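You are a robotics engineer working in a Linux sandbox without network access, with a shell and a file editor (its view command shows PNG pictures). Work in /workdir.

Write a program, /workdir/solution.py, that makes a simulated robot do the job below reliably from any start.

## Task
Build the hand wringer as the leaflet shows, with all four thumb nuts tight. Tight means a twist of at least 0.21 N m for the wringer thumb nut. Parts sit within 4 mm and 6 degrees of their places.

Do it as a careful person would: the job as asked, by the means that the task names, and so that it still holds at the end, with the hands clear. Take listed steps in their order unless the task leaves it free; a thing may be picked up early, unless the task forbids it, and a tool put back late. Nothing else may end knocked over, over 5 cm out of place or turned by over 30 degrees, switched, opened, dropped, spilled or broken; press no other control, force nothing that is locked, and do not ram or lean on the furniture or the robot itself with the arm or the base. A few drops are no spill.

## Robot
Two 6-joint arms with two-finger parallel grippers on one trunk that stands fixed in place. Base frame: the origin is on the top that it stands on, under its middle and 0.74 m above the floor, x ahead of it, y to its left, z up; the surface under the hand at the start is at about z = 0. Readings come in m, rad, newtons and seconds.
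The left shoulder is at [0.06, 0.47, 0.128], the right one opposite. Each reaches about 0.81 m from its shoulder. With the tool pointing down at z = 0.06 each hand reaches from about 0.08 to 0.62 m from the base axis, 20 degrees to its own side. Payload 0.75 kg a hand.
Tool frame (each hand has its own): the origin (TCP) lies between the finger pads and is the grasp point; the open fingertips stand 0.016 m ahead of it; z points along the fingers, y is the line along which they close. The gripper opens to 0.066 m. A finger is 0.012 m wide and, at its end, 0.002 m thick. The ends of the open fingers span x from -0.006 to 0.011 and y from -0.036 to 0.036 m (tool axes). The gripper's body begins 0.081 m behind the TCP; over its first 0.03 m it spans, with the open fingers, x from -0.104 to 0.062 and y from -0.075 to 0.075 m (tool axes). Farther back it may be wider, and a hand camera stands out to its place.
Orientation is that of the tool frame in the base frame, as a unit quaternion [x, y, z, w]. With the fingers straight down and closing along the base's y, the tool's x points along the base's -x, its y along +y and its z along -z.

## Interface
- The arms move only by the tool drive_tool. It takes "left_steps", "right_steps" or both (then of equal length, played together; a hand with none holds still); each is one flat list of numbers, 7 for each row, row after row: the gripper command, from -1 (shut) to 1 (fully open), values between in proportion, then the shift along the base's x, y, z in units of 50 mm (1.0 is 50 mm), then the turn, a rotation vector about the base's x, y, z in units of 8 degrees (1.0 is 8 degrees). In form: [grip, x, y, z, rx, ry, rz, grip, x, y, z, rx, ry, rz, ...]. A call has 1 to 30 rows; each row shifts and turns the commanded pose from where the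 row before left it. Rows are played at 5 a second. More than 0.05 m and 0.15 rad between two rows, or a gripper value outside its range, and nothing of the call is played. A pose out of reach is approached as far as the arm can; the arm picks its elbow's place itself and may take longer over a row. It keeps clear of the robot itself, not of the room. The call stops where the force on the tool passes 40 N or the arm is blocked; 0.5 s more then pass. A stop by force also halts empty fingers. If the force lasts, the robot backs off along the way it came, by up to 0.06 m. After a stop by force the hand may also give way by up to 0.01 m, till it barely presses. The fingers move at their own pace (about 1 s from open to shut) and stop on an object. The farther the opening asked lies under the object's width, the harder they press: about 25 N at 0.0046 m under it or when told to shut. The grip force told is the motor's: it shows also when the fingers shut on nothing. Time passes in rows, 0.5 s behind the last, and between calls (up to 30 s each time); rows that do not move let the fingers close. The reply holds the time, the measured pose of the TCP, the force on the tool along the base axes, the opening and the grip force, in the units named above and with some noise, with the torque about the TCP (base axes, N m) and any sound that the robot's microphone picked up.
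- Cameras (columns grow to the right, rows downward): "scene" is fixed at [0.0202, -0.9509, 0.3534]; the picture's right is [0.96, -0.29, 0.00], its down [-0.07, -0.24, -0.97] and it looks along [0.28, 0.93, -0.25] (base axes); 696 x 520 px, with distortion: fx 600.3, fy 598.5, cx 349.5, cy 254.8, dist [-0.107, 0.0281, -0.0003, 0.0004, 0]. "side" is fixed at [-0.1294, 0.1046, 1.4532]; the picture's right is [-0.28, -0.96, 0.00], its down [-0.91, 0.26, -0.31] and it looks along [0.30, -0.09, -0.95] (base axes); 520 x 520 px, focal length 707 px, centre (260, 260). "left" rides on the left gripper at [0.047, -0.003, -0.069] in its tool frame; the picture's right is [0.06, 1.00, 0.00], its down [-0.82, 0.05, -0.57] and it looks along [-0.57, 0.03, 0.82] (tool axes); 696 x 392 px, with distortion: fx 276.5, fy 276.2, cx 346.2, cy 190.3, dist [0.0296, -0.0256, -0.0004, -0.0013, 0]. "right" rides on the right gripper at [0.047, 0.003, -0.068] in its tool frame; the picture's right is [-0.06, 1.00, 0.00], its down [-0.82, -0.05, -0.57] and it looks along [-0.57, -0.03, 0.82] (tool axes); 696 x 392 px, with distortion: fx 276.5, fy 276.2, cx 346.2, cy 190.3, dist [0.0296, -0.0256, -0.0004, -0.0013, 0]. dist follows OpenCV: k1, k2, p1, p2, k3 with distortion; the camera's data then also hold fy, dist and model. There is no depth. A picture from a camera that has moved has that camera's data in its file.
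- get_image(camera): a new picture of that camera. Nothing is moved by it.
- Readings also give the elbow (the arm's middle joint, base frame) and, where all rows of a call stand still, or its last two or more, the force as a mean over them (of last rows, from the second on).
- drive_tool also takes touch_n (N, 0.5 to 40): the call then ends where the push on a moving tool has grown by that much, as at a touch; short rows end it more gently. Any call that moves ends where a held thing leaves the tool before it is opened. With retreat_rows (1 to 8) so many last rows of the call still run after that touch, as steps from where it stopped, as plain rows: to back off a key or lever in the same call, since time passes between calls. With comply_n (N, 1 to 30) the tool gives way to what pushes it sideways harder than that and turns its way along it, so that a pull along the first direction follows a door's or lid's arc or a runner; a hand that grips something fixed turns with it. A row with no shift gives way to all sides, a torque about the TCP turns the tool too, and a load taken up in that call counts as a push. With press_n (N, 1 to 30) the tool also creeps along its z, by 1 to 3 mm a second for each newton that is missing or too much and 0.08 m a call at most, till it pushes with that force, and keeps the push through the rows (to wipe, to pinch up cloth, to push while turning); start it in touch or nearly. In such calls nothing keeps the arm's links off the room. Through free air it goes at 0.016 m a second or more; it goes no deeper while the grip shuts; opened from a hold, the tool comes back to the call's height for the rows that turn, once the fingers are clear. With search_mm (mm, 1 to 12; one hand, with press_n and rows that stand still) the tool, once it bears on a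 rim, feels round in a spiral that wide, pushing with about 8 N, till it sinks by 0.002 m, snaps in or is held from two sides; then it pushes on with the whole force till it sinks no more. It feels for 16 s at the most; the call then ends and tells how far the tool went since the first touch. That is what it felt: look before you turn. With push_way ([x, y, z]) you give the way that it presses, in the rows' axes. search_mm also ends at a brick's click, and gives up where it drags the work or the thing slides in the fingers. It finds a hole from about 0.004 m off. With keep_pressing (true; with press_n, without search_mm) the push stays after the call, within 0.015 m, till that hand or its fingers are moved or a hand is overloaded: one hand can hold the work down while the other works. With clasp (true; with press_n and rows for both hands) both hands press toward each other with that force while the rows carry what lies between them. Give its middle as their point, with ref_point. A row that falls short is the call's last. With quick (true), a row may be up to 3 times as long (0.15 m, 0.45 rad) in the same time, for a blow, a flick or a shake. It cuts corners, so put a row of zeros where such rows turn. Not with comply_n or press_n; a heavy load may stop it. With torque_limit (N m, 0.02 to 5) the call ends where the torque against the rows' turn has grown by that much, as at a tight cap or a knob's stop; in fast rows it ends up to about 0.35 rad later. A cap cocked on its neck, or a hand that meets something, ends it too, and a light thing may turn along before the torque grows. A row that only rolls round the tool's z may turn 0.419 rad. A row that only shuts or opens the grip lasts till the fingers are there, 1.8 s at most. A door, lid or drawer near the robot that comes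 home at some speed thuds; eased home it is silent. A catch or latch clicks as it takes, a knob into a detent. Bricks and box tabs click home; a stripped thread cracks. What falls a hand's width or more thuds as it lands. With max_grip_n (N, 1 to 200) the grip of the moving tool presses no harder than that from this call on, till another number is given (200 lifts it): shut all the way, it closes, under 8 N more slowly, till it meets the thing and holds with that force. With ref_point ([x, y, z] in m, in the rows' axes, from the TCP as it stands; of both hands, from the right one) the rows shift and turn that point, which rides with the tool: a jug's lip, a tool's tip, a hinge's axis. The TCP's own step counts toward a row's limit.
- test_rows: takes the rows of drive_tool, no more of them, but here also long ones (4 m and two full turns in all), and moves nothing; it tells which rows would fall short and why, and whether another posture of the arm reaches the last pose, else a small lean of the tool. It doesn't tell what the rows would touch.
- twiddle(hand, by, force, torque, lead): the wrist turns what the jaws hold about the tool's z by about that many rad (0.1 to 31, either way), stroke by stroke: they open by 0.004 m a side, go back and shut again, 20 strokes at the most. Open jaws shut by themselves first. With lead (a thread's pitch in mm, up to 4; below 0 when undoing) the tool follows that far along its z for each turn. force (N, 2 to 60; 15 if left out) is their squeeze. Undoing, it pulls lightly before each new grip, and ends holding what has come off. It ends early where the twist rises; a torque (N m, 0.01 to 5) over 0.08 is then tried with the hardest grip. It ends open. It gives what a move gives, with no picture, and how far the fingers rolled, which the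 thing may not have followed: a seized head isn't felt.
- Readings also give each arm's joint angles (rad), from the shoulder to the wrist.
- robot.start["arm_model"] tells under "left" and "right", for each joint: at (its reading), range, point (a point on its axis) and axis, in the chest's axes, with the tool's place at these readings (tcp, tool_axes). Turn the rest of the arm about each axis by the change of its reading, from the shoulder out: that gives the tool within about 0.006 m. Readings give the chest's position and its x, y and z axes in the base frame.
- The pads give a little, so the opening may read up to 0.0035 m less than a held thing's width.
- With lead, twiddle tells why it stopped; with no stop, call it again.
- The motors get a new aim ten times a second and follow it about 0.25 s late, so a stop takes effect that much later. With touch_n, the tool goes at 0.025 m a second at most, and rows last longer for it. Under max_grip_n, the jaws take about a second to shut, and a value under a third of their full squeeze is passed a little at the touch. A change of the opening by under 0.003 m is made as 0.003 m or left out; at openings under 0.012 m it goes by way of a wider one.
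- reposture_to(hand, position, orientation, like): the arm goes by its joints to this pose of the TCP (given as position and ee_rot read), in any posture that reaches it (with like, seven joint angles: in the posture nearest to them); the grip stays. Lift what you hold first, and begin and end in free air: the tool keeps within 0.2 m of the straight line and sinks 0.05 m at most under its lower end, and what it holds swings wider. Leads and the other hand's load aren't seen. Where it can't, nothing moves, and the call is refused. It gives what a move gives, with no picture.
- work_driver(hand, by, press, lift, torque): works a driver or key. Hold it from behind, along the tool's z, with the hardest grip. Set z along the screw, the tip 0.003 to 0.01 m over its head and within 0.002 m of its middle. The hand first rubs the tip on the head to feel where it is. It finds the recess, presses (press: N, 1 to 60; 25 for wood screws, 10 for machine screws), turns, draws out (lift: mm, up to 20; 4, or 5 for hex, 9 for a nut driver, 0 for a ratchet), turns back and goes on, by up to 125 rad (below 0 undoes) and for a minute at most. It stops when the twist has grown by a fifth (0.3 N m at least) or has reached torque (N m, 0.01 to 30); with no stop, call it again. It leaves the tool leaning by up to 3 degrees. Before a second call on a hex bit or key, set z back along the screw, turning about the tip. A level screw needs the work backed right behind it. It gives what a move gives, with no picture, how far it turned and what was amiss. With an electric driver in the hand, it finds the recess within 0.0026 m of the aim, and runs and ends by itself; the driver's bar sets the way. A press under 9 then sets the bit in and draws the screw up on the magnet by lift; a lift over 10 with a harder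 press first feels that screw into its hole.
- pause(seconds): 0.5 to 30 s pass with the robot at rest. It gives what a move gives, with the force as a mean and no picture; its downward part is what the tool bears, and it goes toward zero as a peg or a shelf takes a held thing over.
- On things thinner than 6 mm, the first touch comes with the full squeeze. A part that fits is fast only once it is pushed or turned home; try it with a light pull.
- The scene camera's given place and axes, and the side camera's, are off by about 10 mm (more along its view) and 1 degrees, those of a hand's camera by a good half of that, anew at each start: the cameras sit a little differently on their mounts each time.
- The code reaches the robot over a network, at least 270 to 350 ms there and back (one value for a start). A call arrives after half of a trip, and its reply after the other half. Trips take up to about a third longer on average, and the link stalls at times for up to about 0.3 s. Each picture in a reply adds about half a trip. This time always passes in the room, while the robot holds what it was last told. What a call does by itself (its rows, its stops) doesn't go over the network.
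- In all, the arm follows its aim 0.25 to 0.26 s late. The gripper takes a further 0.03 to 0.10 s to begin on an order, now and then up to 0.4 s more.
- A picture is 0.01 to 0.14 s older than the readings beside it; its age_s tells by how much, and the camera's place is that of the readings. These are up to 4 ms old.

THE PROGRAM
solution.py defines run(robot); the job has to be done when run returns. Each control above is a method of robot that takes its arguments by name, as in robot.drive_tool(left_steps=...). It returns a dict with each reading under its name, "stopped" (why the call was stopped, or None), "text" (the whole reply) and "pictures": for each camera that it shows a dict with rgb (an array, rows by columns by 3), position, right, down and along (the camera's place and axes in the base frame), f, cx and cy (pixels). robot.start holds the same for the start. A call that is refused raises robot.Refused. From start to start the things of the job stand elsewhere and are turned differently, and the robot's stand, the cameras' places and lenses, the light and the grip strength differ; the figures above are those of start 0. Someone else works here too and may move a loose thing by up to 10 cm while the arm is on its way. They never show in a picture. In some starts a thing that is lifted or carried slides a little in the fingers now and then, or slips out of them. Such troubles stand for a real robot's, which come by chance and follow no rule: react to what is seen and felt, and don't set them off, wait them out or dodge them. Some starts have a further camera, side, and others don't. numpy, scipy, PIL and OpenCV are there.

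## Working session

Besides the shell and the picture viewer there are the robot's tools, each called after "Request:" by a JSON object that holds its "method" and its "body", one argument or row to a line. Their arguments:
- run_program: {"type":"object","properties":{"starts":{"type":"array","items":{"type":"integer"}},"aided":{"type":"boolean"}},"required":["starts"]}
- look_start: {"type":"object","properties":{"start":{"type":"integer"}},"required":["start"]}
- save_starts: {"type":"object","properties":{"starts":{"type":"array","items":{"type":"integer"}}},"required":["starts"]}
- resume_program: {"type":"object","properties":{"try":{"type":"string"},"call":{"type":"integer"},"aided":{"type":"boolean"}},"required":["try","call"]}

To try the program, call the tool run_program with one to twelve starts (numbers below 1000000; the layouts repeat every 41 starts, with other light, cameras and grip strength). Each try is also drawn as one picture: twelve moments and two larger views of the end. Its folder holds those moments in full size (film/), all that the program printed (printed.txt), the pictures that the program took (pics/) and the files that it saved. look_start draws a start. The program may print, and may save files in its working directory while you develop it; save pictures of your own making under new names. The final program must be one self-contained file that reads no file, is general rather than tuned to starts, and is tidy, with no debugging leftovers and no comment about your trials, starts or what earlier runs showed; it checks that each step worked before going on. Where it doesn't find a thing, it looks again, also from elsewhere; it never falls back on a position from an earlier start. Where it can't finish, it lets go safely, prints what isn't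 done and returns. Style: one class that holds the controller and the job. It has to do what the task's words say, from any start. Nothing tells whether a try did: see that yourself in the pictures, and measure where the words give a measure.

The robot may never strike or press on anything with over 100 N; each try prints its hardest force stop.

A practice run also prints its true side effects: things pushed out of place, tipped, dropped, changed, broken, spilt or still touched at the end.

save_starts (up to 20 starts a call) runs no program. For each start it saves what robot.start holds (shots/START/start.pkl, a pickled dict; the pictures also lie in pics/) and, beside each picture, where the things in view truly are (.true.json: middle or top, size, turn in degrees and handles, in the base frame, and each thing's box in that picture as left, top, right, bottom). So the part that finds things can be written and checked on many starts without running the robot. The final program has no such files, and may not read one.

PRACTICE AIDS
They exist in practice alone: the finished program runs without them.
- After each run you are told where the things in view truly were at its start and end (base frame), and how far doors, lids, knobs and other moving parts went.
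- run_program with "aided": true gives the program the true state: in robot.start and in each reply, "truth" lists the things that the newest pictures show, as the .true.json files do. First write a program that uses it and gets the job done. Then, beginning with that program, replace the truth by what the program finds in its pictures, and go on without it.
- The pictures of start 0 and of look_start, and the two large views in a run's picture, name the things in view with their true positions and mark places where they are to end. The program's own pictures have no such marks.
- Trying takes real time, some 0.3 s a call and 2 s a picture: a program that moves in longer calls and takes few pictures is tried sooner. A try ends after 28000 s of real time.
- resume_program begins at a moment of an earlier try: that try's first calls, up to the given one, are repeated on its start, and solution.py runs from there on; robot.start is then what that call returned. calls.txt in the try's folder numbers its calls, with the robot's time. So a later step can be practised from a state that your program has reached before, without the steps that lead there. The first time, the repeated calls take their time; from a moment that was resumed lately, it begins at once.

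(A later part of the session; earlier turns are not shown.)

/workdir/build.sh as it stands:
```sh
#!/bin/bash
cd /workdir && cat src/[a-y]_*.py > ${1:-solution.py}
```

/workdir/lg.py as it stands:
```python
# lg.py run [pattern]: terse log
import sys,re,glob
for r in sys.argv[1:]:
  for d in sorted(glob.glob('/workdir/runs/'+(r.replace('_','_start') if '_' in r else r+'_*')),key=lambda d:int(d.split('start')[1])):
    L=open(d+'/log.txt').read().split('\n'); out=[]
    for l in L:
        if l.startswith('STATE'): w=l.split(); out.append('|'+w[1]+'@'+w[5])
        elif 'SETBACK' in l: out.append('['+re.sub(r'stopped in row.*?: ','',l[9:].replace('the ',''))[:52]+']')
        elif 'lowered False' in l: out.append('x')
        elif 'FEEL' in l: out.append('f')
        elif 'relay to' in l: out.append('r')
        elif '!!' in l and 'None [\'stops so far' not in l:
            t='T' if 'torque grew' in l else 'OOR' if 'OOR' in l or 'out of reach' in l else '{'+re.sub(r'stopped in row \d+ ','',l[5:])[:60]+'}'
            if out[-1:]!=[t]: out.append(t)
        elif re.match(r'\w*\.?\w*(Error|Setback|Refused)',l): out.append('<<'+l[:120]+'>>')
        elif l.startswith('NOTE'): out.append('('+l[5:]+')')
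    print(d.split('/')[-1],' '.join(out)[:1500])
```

Request:
{"method": "run_program", "body": {
  "starts": [210,211,212,213,214,215,216,217,218,219,220,221],
  "aided": true
}}

```text
start 210: the program ran to its end; ended at 1806 s after 823 calls; force stops 0; side effects: none; picture: runs/034_start210/film.png
truly, at the start (base frame, m): drip pan middle [0.184, 0.011, 0.017], turned 118.0 degrees; drive roller middle [0.327, 0.277, 0.05], turned -90.0 degrees; pressure roller middle [0.247, 0.29, 0.05], turned -90.0 degrees; tall bearing block middle [0.412, -0.209, 0.029], turned -32.0 degrees; short bearing block middle [0.198, -0.212, 0.019], turned 178.0 degrees; tall bearing block middle [0.394, -0.421, 0.029], turned 80.0 degrees; short bearing block middle [0.522, -0.369, 0.018], turned -102.0 degrees; wringer yoke middle [0.496, 0.359, 0.019], turned 28.0 degrees; rubber buffer middle [0.335, -0.065, 0.019], turned -90.0 degrees; rubber buffer middle [0.218, -0.36, 0.019], turned -25.0 degrees; rubber buffer middle [0.371, -0.293, 0.019], turned 76.0 degrees; rubber buffer middle [0.246, -0.125, 0.019], turned 104.0 degrees; wringer thumb nut middle [0.423, -0.317, 0.017], turned -38.0 degrees; wringer thumb nut middle [0.266, -0.331, 0.017], turned -139.0 degrees; wringer thumb nut middle [0.352, -0.178, 0.017], turned 80.0 degrees; wringer thumb nut middle [0.482, -0.272, 0.017], turned 129.0 degrees
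truly, at the end (base frame, m): drip pan middle [0.422, 0.002, 0.032], turned 90.0 degrees; drive roller middle [0.423, -0.013, 0.064], turned -90.0 degrees; pressure roller middle [0.423, 0.001, 0.105], turned -90.0 degrees; tall bearing block middle [0.423, 0.099, 0.085], turned 90.0 degrees; short bearing block middle [0.423, 0.099, 0.116], turned -90.0 degrees; tall bearing block middle [0.423, -0.099, 0.085], turned -90.0 degrees; short bearing block middle [0.423, -0.098, 0.116], turned -90.0 degrees; wringer yoke middle [0.423, 0.0, 0.156], turned 90.0 degrees; rubber buffer middle [0.45, 0.098, 0.136], turned -59.0 degrees; rubber buffer middle [0.395, 0.098, 0.136], turned 129.0 degrees; rubber buffer middle [0.451, -0.098, 0.136], turned -57.0 degrees; rubber buffer middle [0.395, -0.098, 0.136], turned -8.0 degrees; wringer thumb nut middle [0.395, 0.098, 0.171], turned -143.0 degrees; wringer thumb nut middle [0.451, -0.098, 0.171], turned 0.0 degrees; wringer thumb nut middle [0.451, 0.098, 0.171], turned 152.0 degrees; wringer thumb nut middle [0.395, -0.098, 0.171], turned -41.0 degrees
Not done: thumb nut: 4 not shown to be tight

start 211: the program ran to its end; ended at 622 s after 240 calls; force stops 0; side effects: none; picture: runs/034_start211/film.png
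truly, at the start (base frame, m): drip pan middle [0.229, -0.058, 0.018], turned 112.0 degrees; drive roller middle [0.327, 0.277, 0.05], turned -90.0 degrees; pressure roller middle [0.247, 0.29, 0.05], turned -90.0 degrees; tall bearing block middle [0.385, -0.23, 0.029], turned 12.0 degrees; short bearing block middle [0.377, -0.438, 0.017], turned 58.0 degrees; tall bearing block middle [0.489, -0.428, 0.029], turned -147.0 degrees; short bearing block middle [0.512, -0.359, 0.019], turned -97.0 degrees; wringer yoke middle [0.501, 0.362, 0.019], turned -102.0 degrees; rubber buffer middle [0.335, -0.364, 0.019], turned -102.0 degrees; rubber buffer middle [0.373, -0.156, 0.019], turned 121.0 degrees; rubber buffer middle [0.309, -0.288, 0.019], turned 158.0 degrees; rubber buffer middle [0.239, -0.408, 0.019], turned -62.0 degrees; wringer thumb nut middle [0.467, -0.262, 0.017], turned 148.0 degrees; wringer thumb nut middle [0.192, -0.234, 0.017], turned 169.0 degrees; wringer thumb nut middle [0.2, -0.315, 0.017], turned -54.0 degrees; wringer thumb nut middle [0.267, -0.323, 0.017], turned -167.0 degrees
truly, at the end (base frame, m): drip pan middle [0.422, 0.0, 0.032], turned 90.0 degrees; drive roller middle [0.29, 0.295, 0.034], turned -92.0 degrees; pressure roller middle [0.247, 0.29, 0.05], turned -90.0 degrees; tall bearing block middle [0.385, -0.23, 0.029], turned 12.0 degrees; short bearing block middle [0.377, -0.438, 0.017], turned 58.0 degrees; tall bearing block middle [0.489, -0.428, 0.029], turned -147.0 degrees; short bearing block middle [0.512, -0.359, 0.019], turned -97.0 degrees; wringer yoke middle [0.501, 0.362, 0.019], turned -102.0 degrees; rubber buffer middle [0.335, -0.364, 0.019], turned -102.0 degrees; rubber buffer middle [0.373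, -0.156, 0.019], turned 121.0 degrees; rubber buffer middle [0.309, -0.288, 0.019], turned 158.0 degrees; rubber buffer middle [0.239, -0.408, 0.019], turned -62.0 degrees; wringer thumb nut middle [0.467, -0.262, 0.017], turned 148.0 degrees; wringer thumb nut middle [0.192, -0.234, 0.017], turned 169.0 degrees; wringer thumb nut middle [0.2, -0.315, 0.017], turned -54.0 degrees; wringer thumb nut middle [0.267, -0.323, 0.017], turned -167.0 degrees

start 212: the program ran to its end; ended at 1015 s after 423 calls; force stops 0; side effects: none; picture: runs/034_start212/film.png
truly, at the start (base frame, m): drip pan middle [0.233, 0.008, 0.018], turned 135.0 degrees; drive roller middle [0.327, 0.277, 0.05], turned -90.0 degrees; pressure roller middle [0.247, 0.29, 0.05], turned -90.0 degrees; tall bearing block middle [0.413, -0.261, 0.029], turned 70.0 degrees; short bearing block middle [0.254, -0.394, 0.019], turned -68.0 degrees; tall bearing block middle [0.509, -0.455, 0.01], turned 121.0 degrees; short bearing block middle [0.511, -0.312, 0.019], turned -84.0 degrees; wringer yoke middle [0.523, 0.3, 0.019], turned -163.0 degrees; rubber buffer middle [0.44, -0.143, 0.019], turned 82.0 degrees; rubber buffer middle [0.299, -0.132, 0.019], turned 105.0 degrees; rubber buffer middle [0.166, -0.249, 0.008], turned -87.0 degrees; rubber buffer middle [0.174, -0.36, 0.008], turned -86.0 degrees; wringer thumb nut middle [0.44, -0.315, 0.017], turned 167.0 degrees; wringer thumb nut middle [0.179, -0.146, 0.012], turned -79.0 degrees; wringer thumb nut middle [0.33, -0.286, 0.017], turned 104.0 degrees; wringer thumb nut middle [0.33, -0.402, 0.017], turned -54.0 degrees
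truly, at the end (base frame, m): drip pan middle [0.425, -0.001, 0.032], turned 90.0 degrees; drive roller middle [0.423, -0.014, 0.064], turned -90.0 degrees; pressure roller middle [0.28, 0.273, 0.029], turned -74.0 degrees; tall bearing block middle [0.423, -0.098, 0.085], turned 90.0 degrees; short bearing block middle [0.254, -0.394, 0.019], turned -68.0 degrees; tall bearing block middle [0.424, 0.098, 0.085], turned -90.0 degrees; short bearing block middle [0.511, -0.312, 0.019], turned -84.0 degrees; wringer yoke middle [0.523, 0.3, 0.019], turned -163.0 degrees; rubber buffer middle [0.233, -0.091, 0.019], turned -147.0 degrees; rubber buffer middle [0.299, -0.132, 0.019], turned 105.0 degrees; rubber buffer middle [0.166, -0.249, 0.008], turned -87.0 degrees; rubber buffer middle [0.174, -0.36, 0.008], turned -86.0 degrees; wringer thumb nut middle [0.44, -0.315, 0.017], turned 167.0 degrees; wringer thumb nut middle [0.179, -0.146, 0.011], turned -78.0 degrees; wringer thumb nut middle [0.33, -0.286, 0.017], turned 104.0 degrees; wringer thumb nut middle [0.33, -0.402, 0.017], turned -54.0 degrees

start 213: the program ran to its end; ended at 1929 s after 843 calls; force stops 0; side effects: none; picture: runs/034_start213/film.png
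truly, at the start (base frame, m): drip pan middle [0.227, 0.001, 0.018], turned 40.0 degrees; drive roller middle [0.327, 0.277, 0.05], turned -90.0 degrees; pressure roller middle [0.247, 0.29, 0.05], turned -90.0 degrees; tall bearing block middle [0.423, -0.231, 0.029], turned -14.0 degrees; short bearing block middle [0.334, -0.38, 0.019], turned 162.0 degrees; tall bearing block middle [0.509, -0.292, 0.029], turned 90.0 degrees; short bearing block middle [0.438, -0.365, 0.019], turned -90.0 degrees; wringer yoke middle [0.48, 0.349, 0.019], turned -73.0 degrees; rubber buffer middle [0.511, -0.386, 0.019], turned -167.0 degrees; rubber buffer middle [0.297, -0.214, 0.019], turned -70.0 degrees; rubber buffer middle [0.289, -0.143, 0.019], turned 131.0 degrees; rubber buffer middle [0.383, -0.319, 0.019], turned -21.0 degrees; wringer thumb nut middle [0.489, -0.243, 0.017], turned 103.0 degrees; wringer thumb nut middle [0.462, -0.405, 0.017], turned 163.0 degrees; wringer thumb nut middle [0.351, -0.209, 0.017], turned -94.0 degrees; wringer thumb nut middle [0.227, -0.374, 0.017], turned 83.0 degrees
truly, at the end (base frame, m): drip pan middle [0.423, -0.001, 0.032], turned 90.0 degrees; drive roller middle [0.423, -0.014, 0.064], turned -90.0 degrees; pressure roller middle [0.424, -0.001, 0.105], turned -90.0 degrees; tall bearing block middle [0.424, -0.099, 0.085], turned -90.0 degrees; short bearing block middle [0.424, 0.098, 0.116], turned -90.0 degrees; tall bearing block middle [0.424, 0.098, 0.085], turned 90.0 degrees; short bearing block middle [0.424, -0.099, 0.116], turned 90.0 degrees; wringer yoke middle [0.422, 0.0, 0.156], turned -90.0 degrees; rubber buffer middle [0.451, -0.098, 0.136], turned 22.0 degrees; rubber buffer middle [0.395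, -0.098, 0.136], turned 82.0 degrees; rubber buffer middle [0.451, 0.097, 0.136], turned 60.0 degrees; rubber buffer middle [0.396, 0.098, 0.136], turned -82.0 degrees; wringer thumb nut middle [0.451, -0.098, 0.171], turned -135.0 degrees; wringer thumb nut middle [0.395, 0.098, 0.171], turned -35.0 degrees; wringer thumb nut middle [0.395, -0.098, 0.171], turned 48.0 degrees; wringer thumb nut middle [0.451, 0.098, 0.171], turned -67.0 degrees
Not done: thumb nut: 4 not shown to be tight

start 214: the program ran to its end; ended at 1766 s after 788 calls; force stops 0; side effects: none; picture: runs/034_start214/film.png
truly, at the start (base frame, m): drip pan middle [0.197, 0.099, 0.018], turned -76.0 degrees; drive roller middle [0.327, 0.327, 0.05], turned -90.0 degrees; pressure roller middle [0.247, 0.34, 0.05], turned -90.0 degrees; tall bearing block middle [0.438, -0.15, 0.029], turned -90.0 degrees; short bearing block middle [0.398, -0.241, 0.019], turned -17.0 degrees; tall bearing block middle [0.508, -0.355, 0.029], turned -173.0 degrees; short bearing block middle [0.431, -0.337, 0.019], turned -144.0 degrees; wringer yoke middle [0.488, 0.404, 0.019], turned -53.0 degrees; rubber buffer middle [0.325, -0.064, 0.019], turned 116.0 degrees; rubber buffer middle [0.339, -0.363, 0.019], turned 117.0 degrees; rubber buffer middle [0.281, -0.277, 0.019], turned -147.0 degrees; rubber buffer middle [0.247, -0.346, 0.019], turned -118.0 degrees; wringer thumb nut middle [0.268, -0.229, 0.017], turned 171.0 degrees; wringer thumb nut middle [0.198, -0.354, 0.017], turned -96.0 degrees; wringer thumb nut middle [0.204, -0.197, 0.017], turned 174.0 degrees; wringer thumb nut middle [0.508, -0.272, 0.017], turned 95.0 degrees
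truly, at the end (base frame, m): drip pan middle [0.422, 0.05, 0.032], turned -90.0 degrees; drive roller middle [0.423, 0.037, 0.064], turned -90.0 degrees; pressure roller middle [0.423, 0.049, 0.105], turned -90.0 degrees; tall bearing block middle [0.424, -0.049, 0.085], turned -90.0 degrees; short bearing block middle [0.424, 0.148, 0.116], turned -90.0 degrees; tall bearing block middle [0.424, 0.148, 0.085], turned -90.0 degrees; short bearing block middle [0.423, -0.048, 0.116], turned 90.0 degrees; wringer yoke middle [0.424, 0.049, 0.156], turned 90.0 degrees; rubber buffer middle [0.396, -0.048, 0.136], turned 53.0 degrees; rubber buffer middle [0.451, 0.148, 0.136], turned 87.0 degrees; rubber buffer middle [0.451, -0.048, 0.136], turned 54.0 degrees; rubber buffer middle [0.396, 0.148, 0.136], turned -22.0 degrees; wringer thumb nut middle [0.451, 0.148, 0.171], turned 108.0 degrees; wringer thumb nut middle [0.395, 0.148, 0.171], turned 20.0 degrees; wringer thumb nut middle [0.395, -0.048, 0.171], turned -62.0 degrees; wringer thumb nut middle [0.451, -0.048, 0.171], turned -151.0 degrees
Not done: thumb nut: 4 not shown to be tight

start 215: the program ran to its end; ended at 1988 s after 868 calls; force stops 0; side effects: none; picture: runs/034_start215/film.png
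truly, at the start (base frame, m): drip pan middle [0.212, -0.061, 0.018], turned -172.0 degrees; drive roller middle [0.327, 0.277, 0.05], turned -90.0 degrees; pressure roller middle [0.247, 0.29, 0.05], turned -90.0 degrees; tall bearing block middle [0.398, -0.182, 0.029], turned 97.0 degrees; short bearing block middle [0.438, -0.255, 0.019], turned -90.0 degrees; tall bearing block middle [0.532, -0.343, 0.027], turned 112.0 degrees; short bearing block middle [0.474, -0.402, 0.019], turned -109.0 degrees; wringer yoke middle [0.435, 0.362, 0.019], turned 92.0 degrees; rubber buffer middle [0.276, -0.147, 0.019], turned 155.0 degrees; rubber buffer middle [0.213, -0.385, 0.019], turned -103.0 degrees; rubber buffer middle [0.401, -0.35, 0.019], turned -170.0 degrees; rubber buffer middle [0.318, -0.326, 0.019], turned 134.0 degrees; wringer thumb nut middle [0.305, -0.411, 0.017], turned -109.0 degrees; wringer thumb nut middle [0.379, -0.42, 0.017], turned 38.0 degrees; wringer thumb nut middle [0.311, -0.277, 0.017], turned 154.0 degrees; wringer thumb nut middle [0.363, -0.23, 0.017], turned -112.0 degrees
truly, at the end (base frame, m): drip pan middle [0.422, 0.0, 0.032], turned 90.0 degrees; drive roller middle [0.423, -0.014, 0.064], turned -90.0 degrees; pressure roller middle [0.424, -0.001, 0.105], turned -90.0 degrees; tall bearing block middle [0.424, 0.098, 0.085], turned 90.0 degrees; short bearing block middle [0.424, 0.098, 0.116], turned 90.0 degrees; tall bearing block middle [0.424, -0.099, 0.085], turned 90.0 degrees; short bearing block middle [0.424, -0.099, 0.116], turned 90.0 degrees; wringer yoke middle [0.424, -0.001, 0.156], turned -90.0 degrees; rubber buffer middle [0.451, 0.098, 0.136], turned -111.0 degrees; rubber buffer middle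 [0.451, -0.098, 0.136], turned 23.0 degrees; rubber buffer middle [0.395, 0.098, 0.136], turned -11.0 degrees; rubber buffer middle [0.396, -0.099, 0.136], turned -53.0 degrees; wringer thumb nut middle [0.395, -0.098, 0.171], turned -10.0 degrees; wringer thumb nut middle [0.451, -0.098, 0.171], turned -153.0 degrees; wringer thumb nut middle [0.451, 0.098, 0.171], turned -3.0 degrees; wringer thumb nut middle [0.395, 0.098, 0.171], turned 128.0 degrees
Not done: thumb nut: 4 not shown to be tight

start 216: the program ran to its end; ended at 1834 s after 809 calls; force stops 0; side effects: none; picture: runs/034_start216/film.png
truly, at the start (base frame, m): drip pan middle [0.205, -0.05, 0.018], turned 30.0 degrees; drive roller middle [0.327, 0.277, 0.05], turned -90.0 degrees; pressure roller middle [0.247, 0.29, 0.05], turned -90.0 degrees; tall bearing block middle [0.375, -0.191, 0.029], turned 0.0 degrees; short bearing block middle [0.202, -0.299, 0.019], turned 136.0 degrees; tall bearing block middle [0.228, -0.422, 0.029], turned -58.0 degrees; short bearing block middle [0.521, -0.386, 0.018], turned -116.0 degrees; wringer yoke middle [0.448, 0.28, 0.019], turned -90.0 degrees; rubber buffer middle [0.167, -0.167, 0.008], turned -92.0 degrees; rubber buffer middle [0.189, -0.234, 0.019], turned 16.0 degrees; rubber buffer middle [0.432, -0.169, 0.019], turned -43.0 degrees; rubber buffer middle [0.314, -0.221, 0.019], turned 86.0 degrees; wringer thumb nut middle [0.394, -0.391, 0.017], turned 167.0 degrees; wringer thumb nut middle [0.229, -0.184, 0.017], turned 51.0 degrees; wringer thumb nut middle [0.335, -0.417, 0.017], turned 144.0 degrees; wringer thumb nut middle [0.442, -0.414, 0.017], turned -150.0 degrees
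truly, at the end (base frame, m): drip pan middle [0.424, 0.001, 0.032], turned 90.0 degrees; drive roller middle [0.424, -0.014, 0.064], turned -90.0 degrees; pressure roller middle [0.423, -0.001, 0.105], turned -90.0 degrees; tall bearing block middle [0.423, -0.098, 0.085], turned -90.0 degrees; short bearing block middle [0.424, 0.099, 0.116], turned -90.0 degrees; tall bearing block middle [0.424, 0.099, 0.085], turned -90.0 degrees; short bearing block middle [0.423, -0.098, 0.116], turned -90.0 degrees; wringer yoke middle [0.424, -0.001, 0.156], turned -90.0 degrees; rubber buffer middle [0.396, -0.098, 0.136], turned 8.0 degrees; rubber buffer middle [0.451, 0.098, 0.136], turned -49.0 degrees; rubber buffer middle [0.396, 0.098, 0.136], turned -123.0 degrees; rubber buffer middle [0.451, -0.098, 0.136], turned -83.0 degrees; wringer thumb nut middle [0.395, -0.098, 0.171], turned 67.0 degrees; wringer thumb nut middle [0.451, 0.098, 0.171], turned 31.0 degrees; wringer thumb nut middle [0.451, -0.098, 0.171], turned 35.0 degrees; wringer thumb nut middle [0.395, 0.098, 0.171], turned 108.0 degrees
Not done: thumb nut: 4 not shown to be tight

start 217: the program ran to its end; ended at 2301 s after 1000 calls; force stops 0; side effects: none; picture: runs/034_start217/film.png
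truly, at the start (base frame, m): drip pan middle [0.225, -0.005, 0.018], turned -65.0 degrees; drive roller middle [0.327, 0.277, 0.05], turned -90.0 degrees; pressure roller middle [0.247, 0.29, 0.05], turned -90.0 degrees; tall bearing block middle [0.445, -0.17, 0.029], turned 47.0 degrees; short bearing block middle [0.258, -0.381, 0.019], turned 60.0 degrees; tall bearing block middle [0.175, -0.191, 0.027], turned -138.0 degrees; short bearing block middle [0.432, -0.397, 0.019], turned 165.0 degrees; wringer yoke middle [0.493, 0.339, 0.019], turned -84.0 degrees; rubber buffer middle [0.334, -0.007, 0.019], turned 99.0 degrees; rubber buffer middle [0.534, -0.328, 0.008], turned -98.0 degrees; rubber buffer middle [0.484, -0.413, 0.019], turned 125.0 degrees; rubber buffer middle [0.368, -0.219, 0.019], turned 152.0 degrees; wringer thumb nut middle [0.179, -0.372, 0.012], turned 144.0 degrees; wringer thumb nut middle [0.277, -0.135, 0.017], turned 37.0 degrees; wringer thumb nut middle [0.361, -0.394, 0.017], turned 106.0 degrees; wringer thumb nut middle [0.328, -0.136, 0.017], turned 19.0 degrees
truly, at the end (base frame, m): drip pan middle [0.421, -0.001, 0.032], turned -90.0 degrees; drive roller middle [0.423, -0.014, 0.064], turned -90.0 degrees; pressure roller middle [0.423, -0.001, 0.105], turned -90.0 degrees; tall bearing block middle [0.423, 0.098, 0.085], turned -90.0 degrees; short bearing block middle [0.424, -0.098, 0.116], turned -90.0 degrees; tall bearing block middle [0.424, -0.099, 0.085], turned 90.0 degrees; short bearing block middle [0.423, 0.098, 0.116], turned 91.0 degrees; wringer yoke middle [0.423, -0.001, 0.156], turned -89.0 degrees; rubber buffer middle [0.451, 0.098, 0.136], turned 54.0 degrees; rubber buffer middle [0.395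, -0.098, 0.136], turned -128.0 degrees; rubber buffer middle [0.451, -0.098, 0.136], turned 11.0 degrees; rubber buffer middle [0.394, 0.097, 0.136], turned 35.0 degrees; wringer thumb nut middle [0.451, -0.098, 0.171], turned -90.0 degrees; wringer thumb nut middle [0.395, -0.098, 0.171], turned -90.0 degrees; wringer thumb nut middle [0.395, 0.098, 0.171], turned 32.0 degrees; wringer thumb nut middle [0.451, 0.098, 0.171], turned -44.0 degrees
Not done: thumb nut: 4 not shown to be tight

start 218: the program ran to its end; ended at 2231 s after 983 calls; force stops 0; side effects: none; picture: runs/034_start218/film.png
truly, at the start (base frame, m): drip pan middle [0.216, 0.051, 0.018], turned -177.0 degrees; drive roller middle [0.327, 0.277, 0.05], turned -90.0 degrees; pressure roller middle [0.247, 0.29, 0.05], turned -90.0 degrees; tall bearing block middle [0.196, -0.172, 0.029], turned 46.0 degrees; short bearing block middle [0.445, -0.437, 0.018], turned 19.0 degrees; tall bearing block middle [0.46, -0.292, 0.029], turned 88.0 degrees; short bearing block middle [0.384, -0.358, 0.019], turned -10.0 degrees; wringer yoke middle [0.448, 0.28, 0.019], turned -90.0 degrees; rubber buffer middle [0.296, -0.44, 0.01], turned 33.0 degrees; rubber buffer middle [0.269, -0.114, 0.019], turned -14.0 degrees; rubber buffer middle [0.323, -0.133, 0.019], turned 162.0 degrees; rubber buffer middle [0.296, -0.061, 0.019], turned -115.0 degrees; wringer thumb nut middle [0.219, -0.438, 0.012], turned 46.0 degrees; wringer thumb nut middle [0.2, -0.083, 0.017], turned 31.0 degrees; wringer thumb nut middle [0.526, -0.359, 0.012], turned -94.0 degrees; wringer thumb nut middle [0.172, -0.346, 0.014], turned 91.0 degrees
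truly, at the end (base frame, m): drip pan middle [0.422, 0.002, 0.032], turned 90.0 degrees; drive roller middle [0.423, -0.014, 0.064], turned -90.0 degrees; pressure roller middle [0.424, 0.0, 0.105], turned -90.0 degrees; tall bearing block middle [0.424, 0.097, 0.085], turned 90.0 degrees; short bearing block middle [0.424, -0.098, 0.116], turned -90.0 degrees; tall bearing block middle [0.424, -0.099, 0.085], turned 90.0 degrees; short bearing block middle [0.424, 0.097, 0.116], turned -90.0 degrees; wringer yoke middle [0.423, 0.0, 0.156], turned -90.0 degrees; rubber buffer middle [0.451, -0.099, 0.136], turned 131.0 degrees; rubber buffer middle [0.395, -0.099, 0.136], turned -82.0 degrees; rubber buffer middle [0.395, 0.098, 0.136], turned -172.0 degrees; rubber buffer middle [0.451, 0.097, 0.136], turned -115.0 degrees; wringer thumb nut middle [0.395, 0.098, 0.171], turned -118.0 degrees; wringer thumb nut middle [0.395, -0.098, 0.171], turned 122.0 degrees; wringer thumb nut middle [0.451, 0.098, 0.171], turned -43.0 degrees; wringer thumb nut middle [0.451, -0.098, 0.171], turned -90.0 degrees
Not done: thumb nut: 4 not shown to be tight

start 219: the program ran to its end; ended at 1952 s after 863 calls; force stops 0; side effects: none; picture: runs/034_start219/film.png
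truly, at the start (base frame, m): drip pan middle [0.276, 0.005, 0.018], turned -79.0 degrees; drive roller middle [0.327, 0.277, 0.05], turned -90.0 degrees; pressure roller middle [0.247, 0.29, 0.05], turned -90.0 degrees; tall bearing block middle [0.442, -0.18, 0.029], turned 37.0 degrees; short bearing block middle [0.259, -0.201, 0.019], turned 147.0 degrees; tall bearing block middle [0.278, -0.414, 0.029], turned -176.0 degrees; short bearing block middle [0.354, -0.221, 0.019], turned 104.0 degrees; wringer yoke middle [0.448, 0.28, 0.019], turned -90.0 degrees; rubber buffer middle [0.189, 0.02, 0.019], turned -46.0 degrees; rubber buffer middle [0.193, -0.086, 0.019], turned 26.0 degrees; rubber buffer middle [0.369, -0.163, 0.019], turned 171.0 degrees; rubber buffer middle [0.514, -0.385, 0.019], turned -8.0 degrees; wringer thumb nut middle [0.18, -0.14, 0.012], turned -77.0 degrees; wringer thumb nut middle [0.191, -0.191, 0.017], turned -165.0 degrees; wringer thumb nut middle [0.283, -0.329, 0.017], turned 87.0 degrees; wringer thumb nut middle [0.218, -0.429, 0.017], turned -48.0 degrees
truly, at the end (base frame, m): drip pan middle [0.424, 0.0, 0.032], turned -90.0 degrees; drive roller middle [0.424, -0.014, 0.064], turned -90.0 degrees; pressure roller middle [0.257, 0.288, 0.029], turned -72.0 degrees; tall bearing block middle [0.423, 0.098, 0.085], turned 89.0 degrees; short bearing block middle [0.422, -0.098, 0.116], turned 90.0 degrees; tall bearing block middle [0.424, -0.098, 0.085], turned -90.0 degrees; short bearing block middle [0.423, 0.099, 0.116], turned 90.0 degrees; wringer yoke middle [0.423, 0.0, 0.156], turned -90.0 degrees; rubber buffer middle [0.451, 0.098, 0.136], turned -157.0 degrees; rubber buffer middle [0.395, 0.098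, 0.136], turned 157.0 degrees; rubber buffer middle [0.451, -0.098, 0.136], turned 173.0 degrees; rubber buffer middle [0.396, -0.098, 0.136], turned -95.0 degrees; wringer thumb nut middle [0.395, -0.098, 0.171], turned 104.0 degrees; wringer thumb nut middle [0.395, 0.098, 0.171], turned -70.0 degrees; wringer thumb nut middle [0.451, -0.098, 0.171], turned -127.0 degrees; wringer thumb nut middle [0.451, 0.098, 0.171], turned -12.0 degrees
Not done: thumb nut: 4 not shown to be tight

start 220: the program ran to its end; ended at 1727 s after 796 calls; force stops 0; side effects: none; picture: runs/034_start220/film.png
truly, at the start (base frame, m): drip pan middle [0.221, -0.077, 0.018], turned 158.0 degrees; drive roller middle [0.327, 0.277, 0.05], turned -90.0 degrees; pressure roller middle [0.247, 0.29, 0.05], turned -90.0 degrees; tall bearing block middle [0.383, -0.468, 0.01], turned -75.0 degrees; short bearing block middle [0.314, -0.238, 0.019], turned 146.0 degrees; tall bearing block middle [0.438, -0.31, 0.029], turned -90.0 degrees; short bearing block middle [0.477, -0.433, 0.018], turned -14.0 degrees; wringer yoke middle [0.466, 0.377, 0.019], turned 66.0 degrees; rubber buffer middle [0.291, -0.369, 0.019], turned -142.0 degrees; rubber buffer middle [0.504, -0.163, 0.019], turned -77.0 degrees; rubber buffer middle [0.236, -0.409, 0.019], turned -52.0 degrees; rubber buffer middle [0.468, -0.152, 0.019], turned 169.0 degrees; wringer thumb nut middle [0.23, -0.208, 0.017], turned 102.0 degrees; wringer thumb nut middle [0.266, -0.312, 0.017], turned -94.0 degrees; wringer thumb nut middle [0.181, -0.316, 0.013], turned -104.0 degrees; wringer thumb nut middle [0.359, -0.324, 0.017], turned 35.0 degrees
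truly, at the end (base frame, m): drip pan middle [0.422, 0.002, 0.032], turned -90.0 degrees; drive roller middle [0.423, -0.014, 0.064], turned -90.0 degrees; pressure roller middle [0.423, 0.0, 0.105], turned 90.0 degrees; tall bearing block middle [0.422, -0.099, 0.085], turned 90.0 degrees; short bearing block middle [0.423, 0.098, 0.116], turned 90.0 degrees; tall bearing block middle [0.422, 0.098, 0.085], turned -90.0 degrees; short bearing block middle [0.423, -0.099, 0.116], turned 90.0 degrees; wringer yoke middle [0.423, 0.0, 0.156], turned 90.0 degrees; rubber buffer middle [0.451, 0.098, 0.136], turned 82.0 degrees; rubber buffer middle [0.451, -0.098, 0.136], turned -158.0 degrees; rubber buffer middle [0.396, 0.098, 0.136], turned -172.0 degrees; rubber buffer middle [0.394, -0.098, 0.136], turned -53.0 degrees; wringer thumb nut middle [0.451, 0.098, 0.171], turned 60.0 degrees; wringer thumb nut middle [0.395, 0.098, 0.171], turned -45.0 degrees; wringer thumb nut middle [0.395, -0.098, 0.171], turned -131.0 degrees; wringer thumb nut middle [0.451, -0.098, 0.171], turned -178.0 degrees
Not done: thumb nut: 4 not shown to be tight

start 221: the program ran to its end; ended at 1915 s after 859 calls; force stops 0; side effects: none; picture: runs/034_start221/film.png
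truly, at the start (base frame, m): drip pan middle [0.208, 0.075, 0.018], turned 81.0 degrees; drive roller middle [0.327, 0.277, 0.05], turned -90.0 degrees; pressure roller middle [0.247, 0.29, 0.05], turned -90.0 degrees; tall bearing block middle [0.408, -0.207, 0.029], turned 114.0 degrees; short bearing block middle [0.511, -0.283, 0.019], turned 164.0 degrees; tall bearing block middle [0.409, -0.401, 0.029], turned 85.0 degrees; short bearing block middle [0.523, -0.401, 0.018], turned -55.0 degrees; wringer yoke middle [0.472, 0.304, 0.019], turned 89.0 degrees; rubber buffer middle [0.363, -0.346, 0.019], turned 92.0 degrees; rubber buffer middle [0.33, -0.189, 0.019], turned 119.0 degrees; rubber buffer middle [0.299, -0.347, 0.019], turned 35.0 degrees; rubber buffer middle [0.223, -0.126, 0.019], turned 20.0 degrees; wringer thumb nut middle [0.271, -0.158, 0.017], turned -134.0 degrees; wringer thumb nut middle [0.429, -0.318, 0.017], turned -158.0 degrees; wringer thumb nut middle [0.3, -0.413, 0.017], turned 102.0 degrees; wringer thumb nut middle [0.193, -0.375, 0.017], turned -150.0 degrees
truly, at the end (base frame, m): drip pan middle [0.424, -0.002, 0.032], turned 90.0 degrees; drive roller middle [0.423, -0.013, 0.064], turned -90.0 degrees; pressure roller middle [0.424, 0.0, 0.105], turned 90.0 degrees; tall bearing block middle [0.424, -0.099, 0.085], turned 90.0 degrees; short bearing block middle [0.423, -0.098, 0.116], turned 90.0 degrees; tall bearing block middle [0.423, 0.098, 0.085], turned -90.0 degrees; short bearing block middle [0.423, 0.098, 0.116], turned -90.0 degrees; wringer yoke middle [0.423, -0.001, 0.156], turned 90.0 degrees; rubber buffer middle [0.395, -0.098, 0.136], turned 8.0 degrees; rubber buffer middle [0.451, -0.098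, 0.136], turned 20.0 degrees; rubber buffer middle [0.395, 0.098, 0.136], turned -112.0 degrees; rubber buffer middle [0.451, 0.098, 0.136], turned 116.0 degrees; wringer thumb nut middle [0.451, 0.098, 0.171], turned -149.0 degrees; wringer thumb nut middle [0.451, -0.098, 0.171], turned 64.0 degrees; wringer thumb nut middle [0.395, -0.098, 0.171], turned 10.0 degrees; wringer thumb nut middle [0.395, 0.098, 0.171], turned 36.0 degrees
Not done: thumb nut: 4 not shown to be tight
```

```bash
cd /workdir && ./build.sh; python lg.py 034 | cut -c1-1300
```

```text
034_start210 |cal@44 |drip0@108 (DROP drip 96) [right arm was stopped: dropped] (base [0.0.0.][0.0.0.]) (slidin False) |drive0@234 (DROP drive 165) [left arm was stopped: dropped] (base [0.0.0.][0.0.0.]) (slidin False) [no hand can get at a drive roller] (makeroom drive roller) (aside yoke) [no hand can get at a yoke] [no hand can get at a drive roller] (makeroom drive roller) (aside yoke) [no hand can get at a yoke] [no hand can get at a drive roller] (makeroom drive roller) (aside yoke) [no hand can get at a yoke] |tall0@403 r (DROP tall 125) [right arm was stopped: dropped] (base [0.0.0.][0.0.0.]) (slidin False) r (slidin False) f f |tall1@581 r |pressure0@700 (DROP pressure 132) [left arm was stopped: dropped] (base [0.0.0.][0.0.0.]) (slidin False) |short0@820 f |short1@877 [short bearing block lies otherwise than it seemed] r (DROP short 84) [right arm was stopped: dropped] (base [0.0.0.][0.0.0.]) (slidin False) [short bearing block lies otherwise than it seemed] r |rubber0@1045 |rubber1@1098 (DROP rubber 140) [left arm was stopped: dropped] (base [0.0.0.][0.0.0.]) (slidin False) |rubber2@1191 |rubber3@1266 x |yoke0@1409 (DROP yoke 132) [left arm was stopped: dropped] (base [0.0.0.][0.0.0.]) (slidin False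) |thumb0@1525 |thumb1@1568 (DROP thumb 158) [right arm was stopped: dr
034_start211 |cal@46 |drip0@160 (DROP drip 121) [left arm was stopped: dropped] (base [-2.81.50.][0.0.0.2]) (slidin False) [base of wringer does not show where it was] (base [2.8-2.40.][0.0.-0.3]) [drip pan is no longer where it was] (slidin False) [drip pan is no longer where it was] [drip pan is no longer where it was] (slidin False) [drip pan is no longer where it was] (slidin False) |drive0@477 (DROP drive 167) [left arm was stopped: dropped] (base [-2.32.50.][0.0.0.3]) (slidin False) [no hand can get at a drive roller] (makeroom drive roller) [no hand can get at a drive roller] (makeroom drive roller) [no hand can get at a drive roller] (makeroom drive roller) [drive roller is no longer where it was] [drive roller is no longer where it was] [fingers did not get round drive roller] [no hand can get at a drive roller] (makeroom drive roller) (aside pressure) [pressure roller lies otherwise than it seemed] [no hand can get at a drive roller] (makeroom drive roller) [no hand can get at a drive roller] <<RuntimeError: too many setbacks>>
034_start212 |cal@47 |drip0@130 (DROP drip 88) [left arm was stopped: dropped] (base [0.0.0.][0.0.0.]) (slidin False) (aside rubber) r |drive0@298 (DROP drive 166) [left arm was stopped: dropped] (base [0.0.0.][0.0.0.]) (slidin False) |tall0@425 {#185 (right hand): the held thing left the tool; the command} [right arm was stopped: held thing left tool; command] (base [0.0.0.][0.0.0.]) (slidin False) [no hand can get at a tall bearing block] (makeroom tall bearing block) (slidin False) [no hand can get at a tall bearing block] (makeroom tall bearing block) (slidin False) [no hand can get at a tall bearing block] (makeroom tall bearing block) (slidin False) r (DROP tall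 114) [right arm was stopped: dropped] (base [0.0.0.][0.0.0.]) (slidin False) r (slidin False) |tall1@721 f |pressure0@801 (DROP pressure 108) [left arm was stopped: dropped] (base [0.0.0.][0.0.0.]) (slidin False) [pressure roller is no longer where it was] [fingers did not close on pressure roller as they sho] [pressure roller is no longer where it was] [pressure roller is no longer where it was] [pressure roller is no longer where it was] [pressure roller is no longer where it was] [fingers did not close on pressure roller as they sho] [pressure roller is no longer where it was] [pressure roller is no longer where 
034_start213 |cal@44 |drip0@115 (DROP drip 93) [right arm was stopped: dropped] (base [0.0.0.][0.0.0.]) (slidin False) |drive0@270 (DROP drive 159) [left arm was stopped: dropped] (base [0.0.0.][0.0.0.]) (slidin False) [no hand can get at a drive roller] (makeroom drive roller) [no hand can get at a drive roller] (makeroom drive roller) [drive roller is not in fingers as it should be] [fingers did not get round drive roller] [no hand can get at a drive roller] (makeroom drive roller) |tall0@624 r |tall1@710 (DROP tall 97) [right arm was stopped: dropped] (base [0.0.0.][0.0.0.]) (slidin False) |pressure0@819 (DROP pressure 133) [left arm was stopped: dropped] (base [0.0.0.][0.0.0.]) (slidin False) {#374 (left hand): the held thing left the tool; the commande} [left arm was stopped: held thing left tool; commande] (base [0.0.0.][0.0.0.]) (slidin False) |short0@983 r (DROP short 109) [right arm was stopped: dropped] (base [0.0.0.][0.0.0.]) (slidin False) r (slidin False) |short1@1132 f f x |rubber0@1237 |rubber1@1308 |rubber2@1360 |rubber3@1440 (DROP rubber 112) [right arm was stopped: dropped] (base [0.0.0.][0.0.0.]) (slidin False) |yoke0@1550 (DROP yoke 96) [left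 arm was stopped: dropped] (base [0.0.0.][0.0.0.]) (slidin False) |thumb0@1668 |thumb1@1720 |thumb2@1767 |thumb3@1811 (D
034_start214 |cal@44 |drip0@142 (DROP drip 92) [left arm was stopped: dropped] (base [0.0.0.][0.0.0.]) (slidin False) |drive0@280 (DROP drive 167) [left arm was stopped: dropped] (base [0.0.0.][0.0.0.]) (slidin False) [no hand can get at a drive roller] (makeroom drive roller) [no hand can get at a drive roller] (makeroom drive roller) [no hand can get at a drive roller] (makeroom drive roller) |tall0@412 r (DROP tall 180) [right arm was stopped: dropped] (base [0.0.0.][0.0.0.]) (slidin False) r (slidin False) |tall1@552 |pressure0@630 (DROP pressure 116) [left arm was stopped: dropped] (base [0.0.0.][0.0.0.]) (slidin False) |short0@740 r f |short1@836 [short bearing block lies otherwise than it seemed] (DROP short 106) [right arm was stopped: dropped] (base [0.0.0.][0.0.0.]) (slidin False) |rubber0@962 (DROP rubber 136) [left arm was stopped: dropped] (base [0.0.0.][0.0.0.]) (slidin False) r (slidin False) |rubber1@1109 r (slidin False) |rubber2@1203 |rubber3@1253 r |yoke0@1353 (DROP yoke 116) [left arm was stopped: dropped] (base [0.0.0.][0.0.0.]) (slidin False) |thumb0@1464 (DROP thumb 74) [left arm was stopped: dropped] (base [0.0.0.][0.0.0.]) (slidin False) f |thumb1@1574 r (slidin False) |thumb2@1656 |thumb3@1699 [thumb nut lies otherwise than it seemed] |nuts@1757 |end@176
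034_start215 |cal@47 |drip0@114 {#50 (right hand): the held thing left the tool; the commande} [right arm was stopped: held thing left tool; command] (base [0.0.0.][0.0.0.]) (slidin False) (DROP drip 89) [left arm was stopped: dropped] (base [0.0.0.][0.0.0.]) (slidin False) |drive0@327 (DROP drive 189) [left arm was stopped: dropped] (base [0.0.0.][0.0.0.]) (slidin False) |tall0@520 r (DROP tall 132) [right arm was stopped: dropped] (base [0.0.0.][0.0.0.]) (slidin False) r (slidin False) |tall1@681 |pressure0@751 (DROP pressure 140) [left arm was stopped: dropped] (base [0.0.0.][0.0.0.]) (slidin False) x |short0@900 r (DROP short 113) [right arm was stopped: dropped] (base [0.0.0.][0.0.0.]) (slidin False) r (slidin False) |short1@1051 |rubber0@1129 |rubber1@1201 |rubber2@1266 |rubber3@1325 (DROP rubber 117) [right arm was stopped: dropped] (base [0.0.0.][0.0.0.]) (slidin False) |yoke0@1427 (DROP yoke 123) [left arm was stopped: dropped] (base [0.0.0.][0.0.0.]) (slidin False) f f f |thumb0@1598 [thumb nut lies otherwise than it seemed] (DROP thumb 76) [right arm was stopped: dropped] (base [0.0.0.][0.0.0.]) (slidin False) f |thumb1@1707 f |thumb2@1779 |thumb3@1827 [thumb nut lies otherwise than it seemed] {#813 (right hand): the held thing left the tool; the command} [right arm wa
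034_start216 |cal@47 |drip0@138 (DROP drip 88) [right arm was stopped: dropped] (base [0.0.0.][0.0.0.]) (slidin False) f |drive0@266 (DROP drive 211) [left arm was stopped: dropped] (base [0.0.0.][0.0.0.]) (slidin False) |tall0@526 r f |tall1@620 (DROP tall 89) [right arm was stopped: dropped] (base [0.0.0.][0.0.0.]) (slidin False) |pressure0@725 (DROP pressure 134) [left arm was stopped: dropped] (base [0.0.0.][0.0.0.]) (slidin False) |short0@845 [short bearing block lies otherwise than it seemed] r (DROP short 81) [right arm was stopped: dropped] (base [0.0.0.][0.0.0.]) (slidin False) r (slidin False) [short bearing block lies otherwise than it seemed] (slidin False) [short bearing block lies otherwise than it seemed] r |short1@1086 [short bearing block lies otherwise than it seemed] [short bearing block lies otherwise than it seemed] r |rubber0@1188 |rubber1@1254 [rubber buffer is no longer where it was] (slidin False) |rubber2@1320 (DROP rubber 60) [right arm was stopped: dropped] (base [0.0.0.][0.0.0.]) (slidin False) |rubber3@1416 |yoke0@1470 (DROP yoke 169) [left arm was stopped: dropped] (base [0.0.0.][0.0.0.]) (slidin False) f f |thumb0@1592 |thumb1@1635 (DROP thumb 86) [right arm was stopped: dropped] (base [0.0.0.][0.0.0.]) (slidin False) |thumb2@1727 |thumb3@1769 [thu
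034_start217 |cal@53 |drip0@121 (DROP drip 101) [left arm was stopped: dropped] (base [0.0.0.][0.0.0.]) (slidin False) f (aside tall) r |drive0@335 (DROP drive 207) [left arm was stopped: dropped] (base [0.0.0.][0.0.0.]) (slidin False) |tall0@621 |tall1@678 (DROP tall 104) [right arm was stopped: dropped] (base [0.0.0.][0.0.0.]) (slidin False) |pressure0@792 (DROP pressure 141) [left arm was stopped: dropped] (base [0.0.0.][0.0.0.]) (slidin False) [pressure roller is no longer where it was] (slidin False) |short0@941 r (DROP short 88) [right arm was stopped: dropped] (base [0.0.0.][0.0.0.]) (slidin False) r (slidin False) |short1@1094 f x |rubber0@1206 x |rubber1@1348 x [rubber buffer has shifted too far in fingers] |rubber2@1492 |rubber3@1548 r (DROP rubber 57) [right arm was stopped: dropped] (base [0.0.0.][0.0.0.]) (slidin False) x [rubber buffer has shifted too far in fingers] x [rubber buffer has shifted too far in fingers] [rubber buffer lies otherwise than it seemed] [rubber buffer is not in fingers as it should be] [rubber buffer lies otherwise than it seemed] |yoke0@1914 (DROP yoke 120) [left arm was stopped: dropped] (base [0.0.0.][0.0.0.]) (slidin False) |thumb0@2038 (DROP thumb 141) [left arm was stopped: dropped] (base [0.0.0.][0.0.0.]) (slidin False) |thumb1@2138 |t
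034_start218 |cal@46 |drip0@143 (DROP drip 88) [left arm was stopped: dropped] (base [0.0.0.][0.0.0.]) (slidin False) |drive0@290 (DROP drive 184) [left arm was stopped: dropped] (base [0.0.0.][0.0.0.]) (slidin False) |tall0@413 f f |tall1@497 (DROP tall 106) [right arm was stopped: dropped] (base [0.0.0.][0.0.0.]) (slidin False) |pressure0@606 (DROP pressure 133) [left arm was stopped: dropped] (base [0.0.0.][0.0.0.]) (slidin False) |short0@733 r (DROP short 113) [right arm was stopped: dropped] (base [0.0.0.][0.0.0.]) (slidin False) [short bearing block is no longer where it was] (slidin False) r |short1@913 |rubber0@973 x |rubber1@1093 (DROP rubber 120) [left arm was stopped: dropped] (base [0.0.0.][0.0.0.]) (slidin False) [rubber buffer is not in fingers as it should be] (slidin False) x [rubber buffer has shifted too far in fingers] (slidin False) |rubber2@1372 |rubber3@1432 [rubber buffer lies otherwise than it seemed] r [rubber buffer lies otherwise than it seemed] r x [rubber buffer has shifted too far in fingers] x [rubber buffer has shifted too far in fingers] |yoke0@1769 (DROP yoke 145) [left arm was stopped: dropped] (base [0.0.0.][0.0.0.]) (slidin False) |thumb0@1876 (DROP thumb 81) [left arm was stopped: dropped] (base [0.0.0.][0.0.0.]) (slidin False) f [a straight 
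034_start219 |cal@46 |drip0@111 (DROP drip 126) [left arm was stopped: dropped] (base [0.0.0.][0.0.0.]) (slidin False) f |drive0@245 (DROP drive 189) [left arm was stopped: dropped] (base [0.0.0.][0.0.0.]) (slidin False) |tall0@465 r (DROP tall 110) [right arm was stopped: dropped] (base [0.0.0.][0.0.0.]) (slidin False) r (slidin False) f |tall1@619 [tall bearing block is no longer where it was] (slidin False) [tall bearing block is no longer where it was] (slidin False) [no hand can get at a tall bearing block] (makeroom tall bearing block) (aside thumb) r [no hand can get at a tall bearing block] (makeroom tall bearing block) (aside short) r [no hand can get at a tall bearing block] (makeroom tall bearing block) |pressure0@1041 (DROP pressure 143) [left arm was stopped: dropped] (base [0.0.0.][0.0.0.]) (slidin True) |short0@1083 f f |short1@1164 (DROP short 107) [right arm was stopped: dropped] (base [0.0.0.][0.0.0.]) (slidin False) |rubber0@1258 |rubber1@1314 |rubber2@1369 (DROP rubber 91) [right arm was stopped: dropped] (base [0.0.0.][0.0.0.]) (slidin False) |rubber3@1489 |yoke0@1550 (DROP yoke 187) [left arm was stopped: dropped] (base [0.0.0.][0.0.0.]) (slidin False) |thumb0@1659 |thumb1@1710 (DROP thumb 93) [right arm was stopped: dropped] (base [0.0.0.][0.0.0.]) (slidin 
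034_start220 |cal@43 |drip0@106 (DROP drip 84) [right arm was stopped: dropped] (base [0.0.0.][0.0.0.]) (slidin False) |drive0@249 (DROP drive 166) [left arm was stopped: dropped] (base [0.0.0.][0.0.0.]) (slidin False) |tall0@434 r |tall1@525 r (DROP tall 61) [right arm was stopped: dropped] (base [0.0.0.][0.0.0.]) (slidin False) r |pressure0@676 (DROP pressure 135) [left arm was stopped: dropped] (base [0.0.0.][0.0.0.]) (slidin False) [pressure roller has shifted too far in fingers] |short0@827 r (DROP short 96) [right arm was stopped: dropped] (base [0.0.0.][0.0.0.]) (slidin False) r (slidin False) |short1@959 |rubber0@1025 |rubber1@1112 |rubber2@1168 |rubber3@1227 (DROP rubber 114) [right arm was stopped: dropped] (base [0.0.0.][0.0.0.]) (slidin False) |yoke0@1342 (DROP yoke 139) [left arm was stopped: dropped] (base [0.0.0.][0.0.0.]) (slidin False) |thumb0@1451 |thumb1@1506 {#696 (right hand): the held thing left the tool; the command} [right arm was stopped: held thing left tool; command] (base [0.0.0.][0.0.0.]) (slidin False) |thumb2@1595 (DROP thumb 84) [right arm was stopped: dropped] (base [0.0.0.][0.0.0.]) (slidin False) |thumb3@1682 |nuts@1720 |end@1727
034_start221 |cal@49 |drip0@154 [drip pan is no longer where it was] (DROP drip 107) [right arm was stopped: dropped] (base [0.0.0.][0.0.0.]) (slidin False) f |drive0@322 (DROP drive 178) [left arm was stopped: dropped] (base [0.0.0.][0.0.0.]) (slidin False) [drive roller is no longer where it was] [no hand can get at a drive roller] (makeroom drive roller) (aside pressure) r [fingers did not close on drive roller as they should] [drive roller is no longer where it was] [drive roller is no longer where it was] [drive roller is no longer where it was] (slidin False) {#222 (left hand): the held thing left the tool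; the commande} [left arm was stopped: held thing left tool; commande] (base [0.0.0.][0.0.0.]) (slidin False) |tall0@630 r |tall1@725 (DROP tall 153) [right arm was stopped: dropped] (base [0.0.0.][0.0.0.]) (slidin False) |pressure0@825 (DROP pressure 104) [left arm was stopped: dropped] (base [0.0.0.][0.0.0.]) (slidin False) |short0@954 r (DROP short 120) [right arm was stopped: dropped] (base [0.0.0.][0.0.0.]) (slidin False) r (slidin False) f |short1@1102 |rubber0@1176 |rubber1@1248 |rubber2@1337 |rubber3@1393 (DROP rubber 88) [right arm was stopped: dropped] (base [0.0.0.][0.0.0.]) (slidin False) |yoke0@1509 (DROP yoke 178) [left arm was stopped: dropped] (base [0.0.0.
```

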